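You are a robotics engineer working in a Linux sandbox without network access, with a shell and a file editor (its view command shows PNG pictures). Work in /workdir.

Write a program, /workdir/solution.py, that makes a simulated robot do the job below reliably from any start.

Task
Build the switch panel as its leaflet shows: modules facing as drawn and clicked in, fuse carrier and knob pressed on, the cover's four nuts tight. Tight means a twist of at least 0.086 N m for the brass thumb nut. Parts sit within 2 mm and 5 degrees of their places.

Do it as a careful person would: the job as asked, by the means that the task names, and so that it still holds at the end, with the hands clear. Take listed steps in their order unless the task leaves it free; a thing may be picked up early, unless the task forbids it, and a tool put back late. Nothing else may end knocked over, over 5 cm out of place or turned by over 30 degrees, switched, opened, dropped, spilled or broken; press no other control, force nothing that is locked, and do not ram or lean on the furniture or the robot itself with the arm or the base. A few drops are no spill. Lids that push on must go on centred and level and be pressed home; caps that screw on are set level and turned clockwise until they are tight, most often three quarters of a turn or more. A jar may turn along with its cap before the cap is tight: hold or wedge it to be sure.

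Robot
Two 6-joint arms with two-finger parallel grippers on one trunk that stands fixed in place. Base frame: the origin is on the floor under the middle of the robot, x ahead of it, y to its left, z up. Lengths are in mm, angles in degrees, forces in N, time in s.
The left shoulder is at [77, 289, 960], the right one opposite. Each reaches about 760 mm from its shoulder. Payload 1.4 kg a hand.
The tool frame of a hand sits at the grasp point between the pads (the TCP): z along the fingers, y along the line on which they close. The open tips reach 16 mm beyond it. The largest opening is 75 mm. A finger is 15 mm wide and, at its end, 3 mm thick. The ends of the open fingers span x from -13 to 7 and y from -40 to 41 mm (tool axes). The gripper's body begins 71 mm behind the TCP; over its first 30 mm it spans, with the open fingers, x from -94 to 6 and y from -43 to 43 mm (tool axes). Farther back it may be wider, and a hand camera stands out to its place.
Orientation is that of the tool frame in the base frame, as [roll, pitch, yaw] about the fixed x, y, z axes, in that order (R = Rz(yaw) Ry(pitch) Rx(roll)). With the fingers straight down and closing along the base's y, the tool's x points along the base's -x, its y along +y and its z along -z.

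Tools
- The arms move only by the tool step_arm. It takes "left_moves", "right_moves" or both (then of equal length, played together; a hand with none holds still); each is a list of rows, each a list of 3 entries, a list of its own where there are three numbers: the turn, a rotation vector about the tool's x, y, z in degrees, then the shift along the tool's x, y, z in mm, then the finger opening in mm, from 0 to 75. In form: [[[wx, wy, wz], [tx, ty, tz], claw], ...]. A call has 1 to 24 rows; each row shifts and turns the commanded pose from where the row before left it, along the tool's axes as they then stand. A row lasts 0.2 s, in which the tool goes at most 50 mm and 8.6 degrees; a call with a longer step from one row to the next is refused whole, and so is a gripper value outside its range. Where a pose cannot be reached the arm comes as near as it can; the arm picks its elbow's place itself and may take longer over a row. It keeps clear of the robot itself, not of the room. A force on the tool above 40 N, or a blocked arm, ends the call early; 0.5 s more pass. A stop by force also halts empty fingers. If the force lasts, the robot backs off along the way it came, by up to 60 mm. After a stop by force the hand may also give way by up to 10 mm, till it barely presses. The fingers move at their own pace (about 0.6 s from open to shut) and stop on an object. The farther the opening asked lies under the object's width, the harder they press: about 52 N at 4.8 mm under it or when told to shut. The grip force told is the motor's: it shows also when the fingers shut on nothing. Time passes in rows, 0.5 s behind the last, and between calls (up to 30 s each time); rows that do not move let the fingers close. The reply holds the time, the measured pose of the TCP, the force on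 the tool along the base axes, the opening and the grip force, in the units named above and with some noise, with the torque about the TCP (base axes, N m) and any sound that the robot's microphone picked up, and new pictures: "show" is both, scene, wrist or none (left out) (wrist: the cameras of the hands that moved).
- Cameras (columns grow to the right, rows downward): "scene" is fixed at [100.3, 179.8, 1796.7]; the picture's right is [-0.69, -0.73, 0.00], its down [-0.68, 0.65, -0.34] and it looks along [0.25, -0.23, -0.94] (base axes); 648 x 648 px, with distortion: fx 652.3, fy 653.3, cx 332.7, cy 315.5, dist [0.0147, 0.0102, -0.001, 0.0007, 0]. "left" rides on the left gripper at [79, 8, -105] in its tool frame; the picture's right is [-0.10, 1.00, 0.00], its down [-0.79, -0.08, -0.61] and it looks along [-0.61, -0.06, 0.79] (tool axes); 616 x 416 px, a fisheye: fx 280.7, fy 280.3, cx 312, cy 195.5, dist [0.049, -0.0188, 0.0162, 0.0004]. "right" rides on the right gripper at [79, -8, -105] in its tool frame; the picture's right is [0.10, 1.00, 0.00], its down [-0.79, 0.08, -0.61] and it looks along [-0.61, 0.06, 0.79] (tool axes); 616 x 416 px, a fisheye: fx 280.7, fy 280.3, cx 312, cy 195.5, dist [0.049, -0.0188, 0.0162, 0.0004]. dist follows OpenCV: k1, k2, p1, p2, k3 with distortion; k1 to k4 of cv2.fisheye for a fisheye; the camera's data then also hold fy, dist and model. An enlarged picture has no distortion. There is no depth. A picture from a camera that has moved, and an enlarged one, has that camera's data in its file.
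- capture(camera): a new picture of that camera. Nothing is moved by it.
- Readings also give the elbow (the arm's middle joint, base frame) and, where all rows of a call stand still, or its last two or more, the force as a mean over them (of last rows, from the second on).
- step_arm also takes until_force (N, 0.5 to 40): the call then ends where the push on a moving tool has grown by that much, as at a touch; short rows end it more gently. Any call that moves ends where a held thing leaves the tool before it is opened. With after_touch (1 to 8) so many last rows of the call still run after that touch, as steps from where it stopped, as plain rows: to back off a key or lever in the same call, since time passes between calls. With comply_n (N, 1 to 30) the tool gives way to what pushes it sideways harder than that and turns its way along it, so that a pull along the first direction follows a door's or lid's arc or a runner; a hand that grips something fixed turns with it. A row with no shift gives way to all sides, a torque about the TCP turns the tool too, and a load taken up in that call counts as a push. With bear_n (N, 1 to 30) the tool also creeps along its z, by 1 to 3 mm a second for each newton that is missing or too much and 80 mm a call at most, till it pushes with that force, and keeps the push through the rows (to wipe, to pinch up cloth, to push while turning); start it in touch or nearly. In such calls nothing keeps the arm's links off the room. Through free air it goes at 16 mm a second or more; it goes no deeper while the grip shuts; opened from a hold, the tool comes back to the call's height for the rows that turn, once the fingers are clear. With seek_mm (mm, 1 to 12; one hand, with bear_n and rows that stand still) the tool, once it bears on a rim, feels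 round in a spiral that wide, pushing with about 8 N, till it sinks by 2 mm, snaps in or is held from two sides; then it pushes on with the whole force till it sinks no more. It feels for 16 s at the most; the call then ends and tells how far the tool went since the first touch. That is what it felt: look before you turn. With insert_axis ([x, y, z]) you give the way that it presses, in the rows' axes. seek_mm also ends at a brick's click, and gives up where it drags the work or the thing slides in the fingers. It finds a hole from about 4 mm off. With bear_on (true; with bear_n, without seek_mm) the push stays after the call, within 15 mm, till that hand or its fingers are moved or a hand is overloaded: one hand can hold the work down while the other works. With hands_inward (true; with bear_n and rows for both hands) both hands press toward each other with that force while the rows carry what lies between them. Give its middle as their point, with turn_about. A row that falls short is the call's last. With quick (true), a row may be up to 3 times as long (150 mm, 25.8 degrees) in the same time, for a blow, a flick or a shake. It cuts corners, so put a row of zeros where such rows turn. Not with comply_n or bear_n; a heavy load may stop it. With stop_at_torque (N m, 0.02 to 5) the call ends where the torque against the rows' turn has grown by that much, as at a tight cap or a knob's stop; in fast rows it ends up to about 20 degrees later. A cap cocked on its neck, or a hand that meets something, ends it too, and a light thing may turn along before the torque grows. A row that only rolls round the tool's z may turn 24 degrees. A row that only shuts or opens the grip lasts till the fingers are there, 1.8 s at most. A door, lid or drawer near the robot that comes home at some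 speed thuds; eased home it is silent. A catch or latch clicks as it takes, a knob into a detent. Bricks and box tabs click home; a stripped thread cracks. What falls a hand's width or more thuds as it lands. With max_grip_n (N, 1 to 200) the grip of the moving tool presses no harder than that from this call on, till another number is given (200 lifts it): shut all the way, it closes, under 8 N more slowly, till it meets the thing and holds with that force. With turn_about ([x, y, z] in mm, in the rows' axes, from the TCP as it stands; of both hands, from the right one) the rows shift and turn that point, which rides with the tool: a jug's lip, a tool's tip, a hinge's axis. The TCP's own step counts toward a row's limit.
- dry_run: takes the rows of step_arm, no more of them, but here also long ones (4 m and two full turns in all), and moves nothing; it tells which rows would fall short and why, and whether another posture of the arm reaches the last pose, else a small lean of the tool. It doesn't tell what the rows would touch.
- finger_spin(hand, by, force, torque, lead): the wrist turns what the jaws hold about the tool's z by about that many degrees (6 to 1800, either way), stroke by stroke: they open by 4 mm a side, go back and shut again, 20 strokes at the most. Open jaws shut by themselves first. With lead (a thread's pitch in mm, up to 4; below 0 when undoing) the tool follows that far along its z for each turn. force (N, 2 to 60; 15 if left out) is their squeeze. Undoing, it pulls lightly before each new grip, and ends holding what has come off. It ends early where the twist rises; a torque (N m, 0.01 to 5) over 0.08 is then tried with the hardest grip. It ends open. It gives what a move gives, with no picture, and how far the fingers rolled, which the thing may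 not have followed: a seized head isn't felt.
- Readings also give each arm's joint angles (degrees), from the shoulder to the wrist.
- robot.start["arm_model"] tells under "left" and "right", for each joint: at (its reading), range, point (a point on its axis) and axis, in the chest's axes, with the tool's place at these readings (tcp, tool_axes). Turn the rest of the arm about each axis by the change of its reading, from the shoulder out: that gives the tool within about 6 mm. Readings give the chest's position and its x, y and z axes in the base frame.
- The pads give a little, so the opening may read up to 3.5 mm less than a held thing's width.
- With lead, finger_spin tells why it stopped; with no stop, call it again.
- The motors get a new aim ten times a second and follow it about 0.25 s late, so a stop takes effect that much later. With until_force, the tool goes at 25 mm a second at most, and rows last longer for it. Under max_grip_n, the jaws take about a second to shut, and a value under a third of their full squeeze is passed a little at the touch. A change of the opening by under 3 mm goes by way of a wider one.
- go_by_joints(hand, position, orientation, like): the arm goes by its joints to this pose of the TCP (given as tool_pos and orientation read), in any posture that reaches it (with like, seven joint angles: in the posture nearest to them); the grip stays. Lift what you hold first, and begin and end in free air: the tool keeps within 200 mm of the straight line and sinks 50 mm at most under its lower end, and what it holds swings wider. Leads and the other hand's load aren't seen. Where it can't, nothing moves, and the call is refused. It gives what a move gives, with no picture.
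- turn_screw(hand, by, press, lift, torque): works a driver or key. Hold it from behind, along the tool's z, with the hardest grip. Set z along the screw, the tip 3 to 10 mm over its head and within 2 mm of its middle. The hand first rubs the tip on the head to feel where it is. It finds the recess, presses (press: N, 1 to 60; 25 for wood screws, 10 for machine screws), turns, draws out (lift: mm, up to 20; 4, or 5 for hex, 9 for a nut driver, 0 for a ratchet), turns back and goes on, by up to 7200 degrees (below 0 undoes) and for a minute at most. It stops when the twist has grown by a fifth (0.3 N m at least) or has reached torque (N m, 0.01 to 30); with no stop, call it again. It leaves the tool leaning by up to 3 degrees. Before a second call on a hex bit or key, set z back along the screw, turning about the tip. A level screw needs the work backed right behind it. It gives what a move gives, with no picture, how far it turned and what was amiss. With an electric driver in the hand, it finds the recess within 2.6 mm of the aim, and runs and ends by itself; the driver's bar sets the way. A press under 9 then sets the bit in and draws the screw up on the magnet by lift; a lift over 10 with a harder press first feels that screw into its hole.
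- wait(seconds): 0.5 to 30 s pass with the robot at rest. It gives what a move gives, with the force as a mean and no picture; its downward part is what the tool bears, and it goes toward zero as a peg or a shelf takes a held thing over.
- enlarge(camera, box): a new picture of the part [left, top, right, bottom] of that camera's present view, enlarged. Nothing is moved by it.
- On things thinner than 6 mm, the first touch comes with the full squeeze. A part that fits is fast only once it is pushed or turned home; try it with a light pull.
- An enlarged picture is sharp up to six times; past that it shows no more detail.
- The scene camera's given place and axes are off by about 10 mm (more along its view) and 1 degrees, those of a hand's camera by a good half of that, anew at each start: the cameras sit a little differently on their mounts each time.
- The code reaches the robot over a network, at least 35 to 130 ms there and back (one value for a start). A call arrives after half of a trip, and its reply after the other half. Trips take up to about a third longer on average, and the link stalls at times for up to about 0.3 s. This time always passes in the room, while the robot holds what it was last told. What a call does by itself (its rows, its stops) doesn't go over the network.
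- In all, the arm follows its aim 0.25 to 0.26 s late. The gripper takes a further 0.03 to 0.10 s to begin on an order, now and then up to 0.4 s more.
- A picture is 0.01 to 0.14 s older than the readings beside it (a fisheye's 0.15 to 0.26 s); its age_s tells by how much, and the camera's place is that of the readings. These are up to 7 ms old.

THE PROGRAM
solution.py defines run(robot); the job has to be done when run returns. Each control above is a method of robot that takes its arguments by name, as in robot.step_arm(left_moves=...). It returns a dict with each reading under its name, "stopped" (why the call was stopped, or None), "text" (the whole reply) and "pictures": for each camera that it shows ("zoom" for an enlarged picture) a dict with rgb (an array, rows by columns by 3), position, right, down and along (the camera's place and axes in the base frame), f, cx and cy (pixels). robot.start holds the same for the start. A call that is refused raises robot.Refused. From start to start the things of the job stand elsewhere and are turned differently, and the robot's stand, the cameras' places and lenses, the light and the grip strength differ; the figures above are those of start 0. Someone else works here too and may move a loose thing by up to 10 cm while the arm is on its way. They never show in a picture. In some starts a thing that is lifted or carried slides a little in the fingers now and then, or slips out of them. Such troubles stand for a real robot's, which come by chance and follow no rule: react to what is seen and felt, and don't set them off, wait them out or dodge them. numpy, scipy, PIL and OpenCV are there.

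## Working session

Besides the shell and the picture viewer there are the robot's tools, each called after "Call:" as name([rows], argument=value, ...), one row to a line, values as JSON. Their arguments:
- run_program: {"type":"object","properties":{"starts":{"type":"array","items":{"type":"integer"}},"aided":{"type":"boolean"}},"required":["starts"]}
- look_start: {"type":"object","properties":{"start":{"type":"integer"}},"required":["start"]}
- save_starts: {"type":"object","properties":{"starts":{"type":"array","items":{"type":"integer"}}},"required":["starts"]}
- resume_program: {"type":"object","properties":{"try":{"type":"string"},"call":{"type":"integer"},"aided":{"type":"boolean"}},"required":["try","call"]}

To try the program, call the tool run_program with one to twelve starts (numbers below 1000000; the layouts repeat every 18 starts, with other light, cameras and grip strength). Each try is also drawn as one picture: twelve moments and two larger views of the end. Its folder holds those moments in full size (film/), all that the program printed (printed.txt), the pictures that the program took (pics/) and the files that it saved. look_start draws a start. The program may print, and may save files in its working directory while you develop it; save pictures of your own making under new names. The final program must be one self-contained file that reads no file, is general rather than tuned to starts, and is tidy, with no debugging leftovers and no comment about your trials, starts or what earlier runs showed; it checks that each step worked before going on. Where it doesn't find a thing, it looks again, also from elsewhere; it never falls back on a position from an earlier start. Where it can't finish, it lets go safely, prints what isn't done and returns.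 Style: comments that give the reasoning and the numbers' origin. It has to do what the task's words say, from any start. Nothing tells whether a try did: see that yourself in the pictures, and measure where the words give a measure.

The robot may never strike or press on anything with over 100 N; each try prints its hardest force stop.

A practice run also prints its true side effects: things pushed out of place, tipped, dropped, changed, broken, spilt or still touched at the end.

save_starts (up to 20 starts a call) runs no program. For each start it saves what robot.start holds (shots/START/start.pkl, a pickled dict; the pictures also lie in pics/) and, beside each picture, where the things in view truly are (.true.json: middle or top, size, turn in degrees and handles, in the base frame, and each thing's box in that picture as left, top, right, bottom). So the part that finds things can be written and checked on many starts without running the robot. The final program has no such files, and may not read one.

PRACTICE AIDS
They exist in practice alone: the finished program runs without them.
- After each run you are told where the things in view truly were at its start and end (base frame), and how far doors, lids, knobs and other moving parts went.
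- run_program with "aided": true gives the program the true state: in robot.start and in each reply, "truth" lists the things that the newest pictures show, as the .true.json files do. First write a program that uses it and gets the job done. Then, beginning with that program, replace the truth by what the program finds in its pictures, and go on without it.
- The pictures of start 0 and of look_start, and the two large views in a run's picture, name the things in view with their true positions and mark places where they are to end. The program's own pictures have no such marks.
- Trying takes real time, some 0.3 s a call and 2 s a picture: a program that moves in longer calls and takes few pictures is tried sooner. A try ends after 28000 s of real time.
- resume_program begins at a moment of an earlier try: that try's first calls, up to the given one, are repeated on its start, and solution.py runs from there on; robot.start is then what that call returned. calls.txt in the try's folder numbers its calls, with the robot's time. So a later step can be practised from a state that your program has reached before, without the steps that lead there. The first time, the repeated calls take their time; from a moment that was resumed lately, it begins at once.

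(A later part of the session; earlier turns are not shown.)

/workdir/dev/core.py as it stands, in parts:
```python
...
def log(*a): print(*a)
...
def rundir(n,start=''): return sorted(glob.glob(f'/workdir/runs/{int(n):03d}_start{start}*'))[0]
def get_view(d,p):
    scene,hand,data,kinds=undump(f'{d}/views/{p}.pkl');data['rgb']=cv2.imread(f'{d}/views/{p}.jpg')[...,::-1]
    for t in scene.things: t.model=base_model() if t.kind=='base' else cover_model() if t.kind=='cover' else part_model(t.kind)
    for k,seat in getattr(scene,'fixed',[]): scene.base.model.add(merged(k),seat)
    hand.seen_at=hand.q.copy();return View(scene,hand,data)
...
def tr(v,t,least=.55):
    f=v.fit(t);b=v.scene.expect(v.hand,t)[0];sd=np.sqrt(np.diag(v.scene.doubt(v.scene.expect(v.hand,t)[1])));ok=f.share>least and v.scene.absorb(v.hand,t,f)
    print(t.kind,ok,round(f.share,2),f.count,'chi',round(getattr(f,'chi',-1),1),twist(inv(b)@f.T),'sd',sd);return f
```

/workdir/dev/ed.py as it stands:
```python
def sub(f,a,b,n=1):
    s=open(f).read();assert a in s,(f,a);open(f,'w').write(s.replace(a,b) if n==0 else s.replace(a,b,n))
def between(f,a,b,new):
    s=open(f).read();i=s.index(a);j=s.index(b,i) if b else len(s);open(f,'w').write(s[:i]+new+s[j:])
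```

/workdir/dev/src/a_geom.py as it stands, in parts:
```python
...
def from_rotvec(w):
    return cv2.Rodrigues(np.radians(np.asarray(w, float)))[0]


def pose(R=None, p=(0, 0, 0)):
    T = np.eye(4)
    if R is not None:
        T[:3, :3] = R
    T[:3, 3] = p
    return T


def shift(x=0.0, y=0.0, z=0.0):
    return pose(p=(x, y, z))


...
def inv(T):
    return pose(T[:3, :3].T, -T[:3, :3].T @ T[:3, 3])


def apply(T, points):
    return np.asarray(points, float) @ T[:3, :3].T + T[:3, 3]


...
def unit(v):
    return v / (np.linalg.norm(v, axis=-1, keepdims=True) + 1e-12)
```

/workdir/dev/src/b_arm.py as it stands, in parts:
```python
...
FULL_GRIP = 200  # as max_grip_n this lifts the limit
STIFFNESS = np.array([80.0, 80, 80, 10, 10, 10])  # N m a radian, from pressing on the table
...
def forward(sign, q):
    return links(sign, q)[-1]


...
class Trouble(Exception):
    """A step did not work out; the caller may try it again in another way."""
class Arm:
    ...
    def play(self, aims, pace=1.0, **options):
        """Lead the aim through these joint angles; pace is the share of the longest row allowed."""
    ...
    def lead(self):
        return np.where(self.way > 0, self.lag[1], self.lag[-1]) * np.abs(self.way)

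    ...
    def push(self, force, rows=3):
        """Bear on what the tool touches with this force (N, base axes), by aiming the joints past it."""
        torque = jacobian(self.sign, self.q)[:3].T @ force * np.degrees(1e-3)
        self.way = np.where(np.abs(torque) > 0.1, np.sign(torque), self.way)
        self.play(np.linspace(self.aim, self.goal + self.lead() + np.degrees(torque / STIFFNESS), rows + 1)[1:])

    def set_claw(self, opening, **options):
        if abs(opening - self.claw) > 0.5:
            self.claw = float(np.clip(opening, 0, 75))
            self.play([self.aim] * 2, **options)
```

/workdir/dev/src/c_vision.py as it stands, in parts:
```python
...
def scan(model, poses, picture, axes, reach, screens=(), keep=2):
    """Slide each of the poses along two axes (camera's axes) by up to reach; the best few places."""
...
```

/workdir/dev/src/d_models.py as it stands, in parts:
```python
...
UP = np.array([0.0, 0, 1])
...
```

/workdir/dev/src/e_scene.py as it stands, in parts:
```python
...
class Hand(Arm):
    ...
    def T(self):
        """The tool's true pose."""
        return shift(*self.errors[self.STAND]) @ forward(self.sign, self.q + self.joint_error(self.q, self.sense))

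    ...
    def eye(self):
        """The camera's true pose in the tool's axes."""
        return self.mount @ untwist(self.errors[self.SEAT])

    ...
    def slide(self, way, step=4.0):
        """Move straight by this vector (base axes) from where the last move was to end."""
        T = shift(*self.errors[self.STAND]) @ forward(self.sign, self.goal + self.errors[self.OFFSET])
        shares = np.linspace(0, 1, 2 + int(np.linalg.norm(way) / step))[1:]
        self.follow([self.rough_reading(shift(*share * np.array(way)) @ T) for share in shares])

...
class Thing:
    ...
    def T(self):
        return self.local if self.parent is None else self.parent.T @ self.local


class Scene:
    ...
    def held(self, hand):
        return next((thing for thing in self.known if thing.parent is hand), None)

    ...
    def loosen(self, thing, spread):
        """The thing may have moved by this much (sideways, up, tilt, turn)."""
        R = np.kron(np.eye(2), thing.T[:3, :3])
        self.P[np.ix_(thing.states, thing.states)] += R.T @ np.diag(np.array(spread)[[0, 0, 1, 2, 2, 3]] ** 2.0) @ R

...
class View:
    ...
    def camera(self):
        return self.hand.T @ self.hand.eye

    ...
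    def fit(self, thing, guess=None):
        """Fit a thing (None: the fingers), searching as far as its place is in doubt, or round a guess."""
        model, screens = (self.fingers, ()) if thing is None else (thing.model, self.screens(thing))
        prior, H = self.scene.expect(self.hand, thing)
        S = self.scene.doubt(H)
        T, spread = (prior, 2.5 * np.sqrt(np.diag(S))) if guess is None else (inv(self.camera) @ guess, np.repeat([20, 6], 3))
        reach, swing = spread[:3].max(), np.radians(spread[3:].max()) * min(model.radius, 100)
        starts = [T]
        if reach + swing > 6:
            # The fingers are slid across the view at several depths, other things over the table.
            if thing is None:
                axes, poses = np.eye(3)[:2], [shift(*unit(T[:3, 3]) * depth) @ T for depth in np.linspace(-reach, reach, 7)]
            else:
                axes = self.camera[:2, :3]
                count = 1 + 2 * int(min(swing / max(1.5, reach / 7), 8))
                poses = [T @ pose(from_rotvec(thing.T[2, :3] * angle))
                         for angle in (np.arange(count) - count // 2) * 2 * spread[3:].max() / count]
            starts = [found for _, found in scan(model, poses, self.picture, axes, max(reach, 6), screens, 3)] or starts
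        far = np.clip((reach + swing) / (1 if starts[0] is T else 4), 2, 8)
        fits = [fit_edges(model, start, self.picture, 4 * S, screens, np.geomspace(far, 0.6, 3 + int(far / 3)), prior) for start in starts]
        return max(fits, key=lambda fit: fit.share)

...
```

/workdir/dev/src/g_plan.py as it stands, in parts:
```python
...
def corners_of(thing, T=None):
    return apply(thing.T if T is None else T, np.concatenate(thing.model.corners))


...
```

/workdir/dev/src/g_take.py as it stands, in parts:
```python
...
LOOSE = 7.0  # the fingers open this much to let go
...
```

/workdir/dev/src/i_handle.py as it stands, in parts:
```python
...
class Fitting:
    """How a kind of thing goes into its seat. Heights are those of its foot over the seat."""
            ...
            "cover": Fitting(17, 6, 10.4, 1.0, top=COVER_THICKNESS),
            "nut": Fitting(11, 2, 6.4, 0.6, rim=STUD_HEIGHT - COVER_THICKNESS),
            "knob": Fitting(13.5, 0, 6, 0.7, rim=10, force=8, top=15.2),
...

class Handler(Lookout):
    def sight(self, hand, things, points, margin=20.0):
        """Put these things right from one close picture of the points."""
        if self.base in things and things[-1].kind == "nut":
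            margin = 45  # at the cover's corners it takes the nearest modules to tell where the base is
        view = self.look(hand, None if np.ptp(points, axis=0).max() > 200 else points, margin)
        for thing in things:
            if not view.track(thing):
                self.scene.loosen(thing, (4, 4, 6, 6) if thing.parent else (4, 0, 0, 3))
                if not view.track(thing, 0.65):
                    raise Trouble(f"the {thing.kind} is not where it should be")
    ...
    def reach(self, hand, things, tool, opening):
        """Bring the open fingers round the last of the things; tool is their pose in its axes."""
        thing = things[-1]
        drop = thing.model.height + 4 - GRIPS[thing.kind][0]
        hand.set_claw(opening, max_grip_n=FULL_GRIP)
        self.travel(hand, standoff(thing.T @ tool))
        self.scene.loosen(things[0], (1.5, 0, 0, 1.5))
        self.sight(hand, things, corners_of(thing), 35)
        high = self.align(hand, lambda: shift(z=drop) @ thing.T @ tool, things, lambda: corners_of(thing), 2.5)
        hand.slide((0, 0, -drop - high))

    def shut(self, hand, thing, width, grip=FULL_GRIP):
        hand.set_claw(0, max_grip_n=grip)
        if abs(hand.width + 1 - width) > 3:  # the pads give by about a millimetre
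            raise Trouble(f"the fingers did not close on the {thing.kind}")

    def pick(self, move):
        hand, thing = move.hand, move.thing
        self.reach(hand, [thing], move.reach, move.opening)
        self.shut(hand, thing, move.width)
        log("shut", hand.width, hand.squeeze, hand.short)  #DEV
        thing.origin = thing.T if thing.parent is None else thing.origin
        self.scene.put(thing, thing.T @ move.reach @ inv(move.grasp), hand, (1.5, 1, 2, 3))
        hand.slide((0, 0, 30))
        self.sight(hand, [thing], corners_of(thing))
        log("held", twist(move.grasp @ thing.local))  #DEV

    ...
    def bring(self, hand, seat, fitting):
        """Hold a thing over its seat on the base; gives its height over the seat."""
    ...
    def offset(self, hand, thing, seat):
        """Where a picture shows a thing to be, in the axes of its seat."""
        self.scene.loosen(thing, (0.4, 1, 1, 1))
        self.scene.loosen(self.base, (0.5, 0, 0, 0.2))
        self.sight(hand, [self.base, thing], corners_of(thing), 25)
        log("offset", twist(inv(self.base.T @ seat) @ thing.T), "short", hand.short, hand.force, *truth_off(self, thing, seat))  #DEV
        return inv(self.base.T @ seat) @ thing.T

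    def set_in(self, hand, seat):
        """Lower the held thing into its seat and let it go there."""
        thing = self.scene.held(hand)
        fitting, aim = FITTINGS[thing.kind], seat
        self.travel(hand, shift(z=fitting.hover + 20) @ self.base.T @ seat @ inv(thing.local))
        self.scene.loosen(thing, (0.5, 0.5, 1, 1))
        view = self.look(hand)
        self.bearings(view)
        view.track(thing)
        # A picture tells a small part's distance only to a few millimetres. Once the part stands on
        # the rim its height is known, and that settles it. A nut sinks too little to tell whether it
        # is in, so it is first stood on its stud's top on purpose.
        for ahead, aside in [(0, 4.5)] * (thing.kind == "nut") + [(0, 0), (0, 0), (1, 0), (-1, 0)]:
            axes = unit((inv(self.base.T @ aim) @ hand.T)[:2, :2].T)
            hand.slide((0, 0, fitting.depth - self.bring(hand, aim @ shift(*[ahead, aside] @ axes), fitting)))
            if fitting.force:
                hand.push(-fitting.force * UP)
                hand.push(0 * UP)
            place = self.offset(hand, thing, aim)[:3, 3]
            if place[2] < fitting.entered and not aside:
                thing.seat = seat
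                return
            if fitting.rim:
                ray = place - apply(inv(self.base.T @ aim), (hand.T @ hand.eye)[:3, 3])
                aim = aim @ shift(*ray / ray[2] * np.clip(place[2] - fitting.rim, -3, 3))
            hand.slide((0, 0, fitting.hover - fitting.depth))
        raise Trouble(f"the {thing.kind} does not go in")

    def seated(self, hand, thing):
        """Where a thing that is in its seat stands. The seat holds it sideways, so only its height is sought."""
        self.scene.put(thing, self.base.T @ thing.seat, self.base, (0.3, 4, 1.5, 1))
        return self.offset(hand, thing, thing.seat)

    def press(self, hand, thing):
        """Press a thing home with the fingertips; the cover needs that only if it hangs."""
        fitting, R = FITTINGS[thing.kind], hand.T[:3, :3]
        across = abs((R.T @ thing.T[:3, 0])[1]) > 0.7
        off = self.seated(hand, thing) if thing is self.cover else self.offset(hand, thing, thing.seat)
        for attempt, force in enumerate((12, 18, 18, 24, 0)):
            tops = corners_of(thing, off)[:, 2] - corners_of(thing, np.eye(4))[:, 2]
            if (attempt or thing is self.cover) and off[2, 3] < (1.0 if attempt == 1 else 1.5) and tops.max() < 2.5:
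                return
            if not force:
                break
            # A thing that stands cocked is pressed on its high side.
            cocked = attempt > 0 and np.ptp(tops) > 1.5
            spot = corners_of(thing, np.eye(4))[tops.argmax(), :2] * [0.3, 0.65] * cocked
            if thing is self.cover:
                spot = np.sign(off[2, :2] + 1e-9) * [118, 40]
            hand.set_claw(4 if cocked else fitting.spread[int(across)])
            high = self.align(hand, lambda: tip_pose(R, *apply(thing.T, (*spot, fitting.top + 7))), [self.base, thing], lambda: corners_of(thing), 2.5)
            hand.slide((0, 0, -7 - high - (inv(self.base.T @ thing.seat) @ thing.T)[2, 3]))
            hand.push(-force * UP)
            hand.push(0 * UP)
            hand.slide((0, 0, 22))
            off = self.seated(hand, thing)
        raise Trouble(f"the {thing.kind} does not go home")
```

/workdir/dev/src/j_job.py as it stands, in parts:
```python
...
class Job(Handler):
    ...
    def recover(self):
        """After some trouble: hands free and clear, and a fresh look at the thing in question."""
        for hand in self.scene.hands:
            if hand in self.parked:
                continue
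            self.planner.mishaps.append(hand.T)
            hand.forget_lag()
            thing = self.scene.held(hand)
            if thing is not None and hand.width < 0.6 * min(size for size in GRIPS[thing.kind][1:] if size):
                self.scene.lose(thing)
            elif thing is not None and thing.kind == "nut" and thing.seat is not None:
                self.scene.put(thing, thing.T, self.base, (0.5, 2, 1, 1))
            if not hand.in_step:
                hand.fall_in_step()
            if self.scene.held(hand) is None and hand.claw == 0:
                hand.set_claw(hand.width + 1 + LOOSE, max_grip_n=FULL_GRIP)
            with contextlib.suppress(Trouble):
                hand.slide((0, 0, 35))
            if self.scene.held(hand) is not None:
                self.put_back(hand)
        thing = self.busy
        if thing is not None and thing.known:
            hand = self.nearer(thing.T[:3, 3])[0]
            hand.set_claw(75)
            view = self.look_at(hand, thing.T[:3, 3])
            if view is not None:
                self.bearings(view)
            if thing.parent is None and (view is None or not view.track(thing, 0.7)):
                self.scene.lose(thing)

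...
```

```bash
cd /workdir/dev; cp -r src src_033
python3 - <<'E'
from ed import *
# push: a blocked arm is just the end of the push
sub('src/b_arm.py','''        self.play(np.linspace(self.aim, self.goal + self.lead() + np.degrees(torque / STIFFNESS), rows + 1)[1:])
''','''        with contextlib.suppress(Trouble):  # a joint that stays far behind its aim counts as blocked
            self.play(np.linspace(self.aim, self.goal + self.lead() + np.degrees(torque / STIFFNESS), rows + 1)[1:])
''')
sub('src/b_arm.py','''    def set_claw(self, opening, **options):
        if abs(opening - self.claw) > 0.5:
            self.claw = float(np.clip(opening, 0, 75))
            self.play([self.aim] * 2, **options)''','''    def set_claw(self, opening, grip=FULL_GRIP):
        if abs(opening - self.claw) > 0.5 or opening == 0:
            self.claw = float(np.clip(opening, 0, 75))
            self.play([self.aim] * 2, max_grip_n=grip)''')
sub('src/i_handle.py','hand.set_claw(opening, max_grip_n=FULL_GRIP)','hand.set_claw(opening)')
sub('src/i_handle.py','hand.set_claw(0, max_grip_n=grip)','hand.set_claw(0, grip)')
sub('src/j_job.py','hand.set_claw(hand.width + 1 + LOOSE, max_grip_n=FULL_GRIP)','hand.set_claw(hand.width + 1 + LOOSE)')
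sub('src/i_handle.py','''        self.shut(hand, thing, move.width)
''','''        if not np.allclose(move.reach, move.grasp):  # a quick grip can flick a thing that stands askew away
            hand.set_claw(0, 7)
            hand.play([hand.aim] * 6)
            log("gentle", hand.width, hand.squeeze)  #DEV
        self.shut(hand, thing, move.width)
''')
between('src/e_scene.py','''        T, spread = (prior, 2.5''','''        far = np.clip''','''        T, spread = (prior, 2.5 * np.sqrt(np.diag(S))) if guess is None else (inv(self.camera) @ guess, np.repeat([20, 6], 3))
        reach, swing = spread[:3].max(), np.radians(spread[3:].max()) * min(model.radius, 100)
        starts = [T]
        if reach + swing > 6:
            # The fingers are slid across the view at several depths. Other things are slid in the
            # directions that explain a shift across the view best: mostly over the table.
            if thing is None:
                axes, poses = np.eye(3)[:2], [shift(*unit(T[:3, 3]) * depth) @ T for depth in np.linspace(-reach, reach, 7)]
            else:
                across, doubt = np.linalg.svd(T[None, :3, 3])[2][1:], T[:3, :3] @ S[:3, :3] @ T[:3, :3].T
                axes = np.linalg.solve(across @ doubt @ across.T, across @ doubt) if guess is None else self.camera[:2, :3]
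                count = 1 + 2 * int(min(swing / max(1.5, reach / 7), 8))
                poses = [T @ pose(from_rotvec(thing.T[2, :3] * angle))
                         for angle in (np.arange(count) - count // 2) * 2 * spread[3:].max() / count]
            starts = [found for _, found in scan(model, poses, self.picture, axes, max(reach, 6), screens, 3)] or starts
''')
between('src/i_handle.py','''        # A picture tells a small part's distance''','''    def seated(''','''        # A picture tells a small part's distance only to a few millimetres. Once the part stands on
        # the rim its height is known, and that settles it. A nut sinks so little that only the joints
        # can tell, and only by comparison, so it is first stood on its stud's top on purpose.
        nut, highest = thing.kind == "nut", -np.inf
        for ahead, aside in [(0, 4.5)] * nut + [(0, 0)] + TRIES[:9 if nut else 4]:
            axes = unit((inv(self.base.T @ aim) @ hand.T)[:2, :2].T)
            hand.slide((0, 0, fitting.depth - self.bring(hand, aim @ shift(*[ahead, aside] @ axes), fitting)))
            if fitting.force:
                hand.push(-fitting.force * UP)
                hand.push(0 * UP)
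            place, height = self.offset(hand, thing, aim)[:3, 3], (forward(hand.sign, hand.q) @ [0, 0, 10, 1])[2]
            highest = max(highest, height)
            log("  sunk", round(highest - height, 1))  #DEV
            if place[2] < fitting.entered and (not nut or height < highest - 1.6):
                thing.seat = seat
                return
            if fitting.rim:
                ray = place - apply(inv(self.base.T @ aim), (hand.T @ hand.eye)[:3, 3])
                aim = aim @ shift(*ray / ray[2] * np.clip(place[2] - fitting.rim, -3, 3))
            hand.slide((0, 0, fitting.hover - fitting.depth))
        raise Trouble(f"the {thing.kind} does not go in")

''')
sub('src/i_handle.py','"nut": Fitting(11, 2, 6.4,','"nut": Fitting(11, 2, 8,')
sub('src/i_handle.py','''

class Handler(''','''# Where else to aim (mm ahead and aside) if a part does not go in; its lead-in forgives about 1.4 mm.
TRIES = [(0, 0), (1.5, 0), (-1.5, 0), (0, 1.5), (0, -1.5), (2.5, 1), (-2.5, -1), (2.5, -1), (-2.5, 1)]


class Handler(''')
between('src/i_handle.py','''        off = self.seated(hand, thing) if thing is self.cover''','''            # A thing that stands cocked''','''        off = self.seated(hand, thing) if thing is self.cover else self.offset(hand, thing, thing.seat)
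        # A catch takes at about 15 N, and the last millimetre is too little to be seen for certain.
        # So a thing counts as home only after a press that found it nearly there.
        firm = thing is self.cover
        for attempt, force in enumerate((18, 18, 20, 24, 24, 0)):
            tops = corners_of(thing, off)[:, 2] - corners_of(thing, np.eye(4))[:, 2]
            if firm and off[2, 3] < 1.5 and tops.max() < 2.5:
                return
            if not force:
                break
            firm = firm or off[2, 3] < 4.5
''')
sub('src/i_handle.py','cocked = attempt > 0 and np.ptp(tops) > 1.5','cocked = attempt > 0 and np.ptp(tops) > 2')
E
cat > t6.py <<'E'
from core import *
for s,p,k in ((37,166,'usb'),):
    v=get_view(rundir(33,s),p);tr(v,v.scene.base);t=[t for t in v.scene.known if t.kind==k][0];tr(v,t)
v=get_view(rundir(33,38),64);t=v.scene.held(v.hand);tr(v,t);v.scene.loosen(t,(4,4,6,6));tr(v,t)
E
python3 t6.py; cat shape.py | head -50
```

```text
base True 0.87 367 chi 1.4 [-1.1   0.77  1.63  0.11  0.25 -0.04] sd [2.09 1.65 1.43 0.38 0.45 0.37]
usb True 0.85 176 chi 8.3 [ 0.86 -1.71 -8.36 -0.11 -0.61  0.74] sd [0.68 0.72 5.12 2.26 2.26 1.42]
fuse base False 0.92 121 chi 34.9 [ 7.89  2.17  1.92  4.52 -0.22 -2.87] sd [1.52 1.52 1.06 2.02 2.02 3.01]
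fuse base True 0.9 116 chi 5.9 [ 9.23  2.6   1.53  5.36 -0.81 -0.81] sd [4.28 4.28 4.14 6.33 6.33 6.71]
from core import *
from scipy.optimize import least_squares
def shape_fit(make,p0,sd,views,tilt=1.0,span=.7,show=True):
    """views: (view, T in camera axes, screens, extra(T)->residuals or None). Fits shape parameters and poses together."""
    p=np.array(p0,float);Ts=[T for _,T,_,_ in views]
    for it in range(4):
        m=make(*p);obs=[]
        for k,(v,T0,scr,_) in enumerate(views):
            T=Ts[k]=fit_edges(m,Ts[k],v.picture,(8,8,8,tilt,tilt,3),scr,(2,1,.6),T0).T
            m2=make(*p);m2.edges['detail']=np.arange(len(m2.edges['point']));P,t,o,step,idx=visible_edges(m2,T,v.picture,scr);uv,n,sc=edge_normals(v.picture,T,P,t,o)
            off,st=edge_peaks(edge_responses(v.picture,uv,n,step,int(span*np.median(sc))+2));ok=st[:,0]>0
            obs.append((idx[ok],o[ok],(uv+off[:,:1]*n)[ok],n[ok],np.median(sc)))
        def res(x):
            e=make(*x[:len(p)]).edges;r=[(x[:len(p)]-p0)/sd*.03]
            for k,((v,T0,scr,extra),(idx,o,uv,n,sc)) in enumerate(zip(views,obs)):
                T=Ts[k]@untwist(x[len(p)+6*k:][:6])
                r.append(((v.picture.project(apply(T,e['point'][idx]+o*e['radius'][idx,None]))-uv)*n).sum(1)/sc)
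                r.append(twist(inv(T0)@T)[3:]/[tilt,tilt,3]*.1)
                if extra: r.append(extra(T))
            return np.concatenate(r)
        s=least_squares(res,np.r_[p,np.zeros(6*len(views))],loss='soft_l1',f_scale=.08,diff_step=None,x_scale=1.0)
        p=s.x[:len(p)];Ts=[T@untwist(s.x[len(p)+6*k:][:6]) for k,T in enumerate(Ts)]
    print('params',p,'rms',np.sqrt(np.mean(s.fun**2)).round(3),'median',np.median(np.abs(s.fun)).round(3))
    return p,Ts
def draw(v,m,T,scr,half=130):
    im=(255*(v.picture.rgb/255.)**.6).astype(np.uint8);im=cv2.resize(im,None,fx=2,fy=2,interpolation=cv2.INTER_CUBIC)
    uv=v.picture.project(apply(T,visible_edges(m,T,v.picture,scr)[0]))*2+.5
    for u in uv: cv2.circle(im,(int(u[0]*8),int(u[1]*8)),8,(0,255,0),-1,cv2.LINE_AA,3)
    half=int(np.ptp(uv,axis=0).max()/4+15);c=np.clip(((uv.max(0)+uv.min(0))/2).astype(int),2*half,np.array(im.shape[1::-1])-2*half);return im[c[1]-2*half:c[1]+2*half,c[0]-2*half:c[0]+2*half]
```

```bash
cd /workdir/dev; wc -l src/*.py
```

```text
    81 src/a_geom.py
   189 src/b_arm.py
   195 src/c_vision.py
   216 src/d_models.py
   281 src/e_scene.py
   155 src/f_find.py
   178 src/g_plan.py
   169 src/g_take.py
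   145 src/h_look.py
   195 src/i_handle.py
   187 src/j_job.py
  1991 total
```

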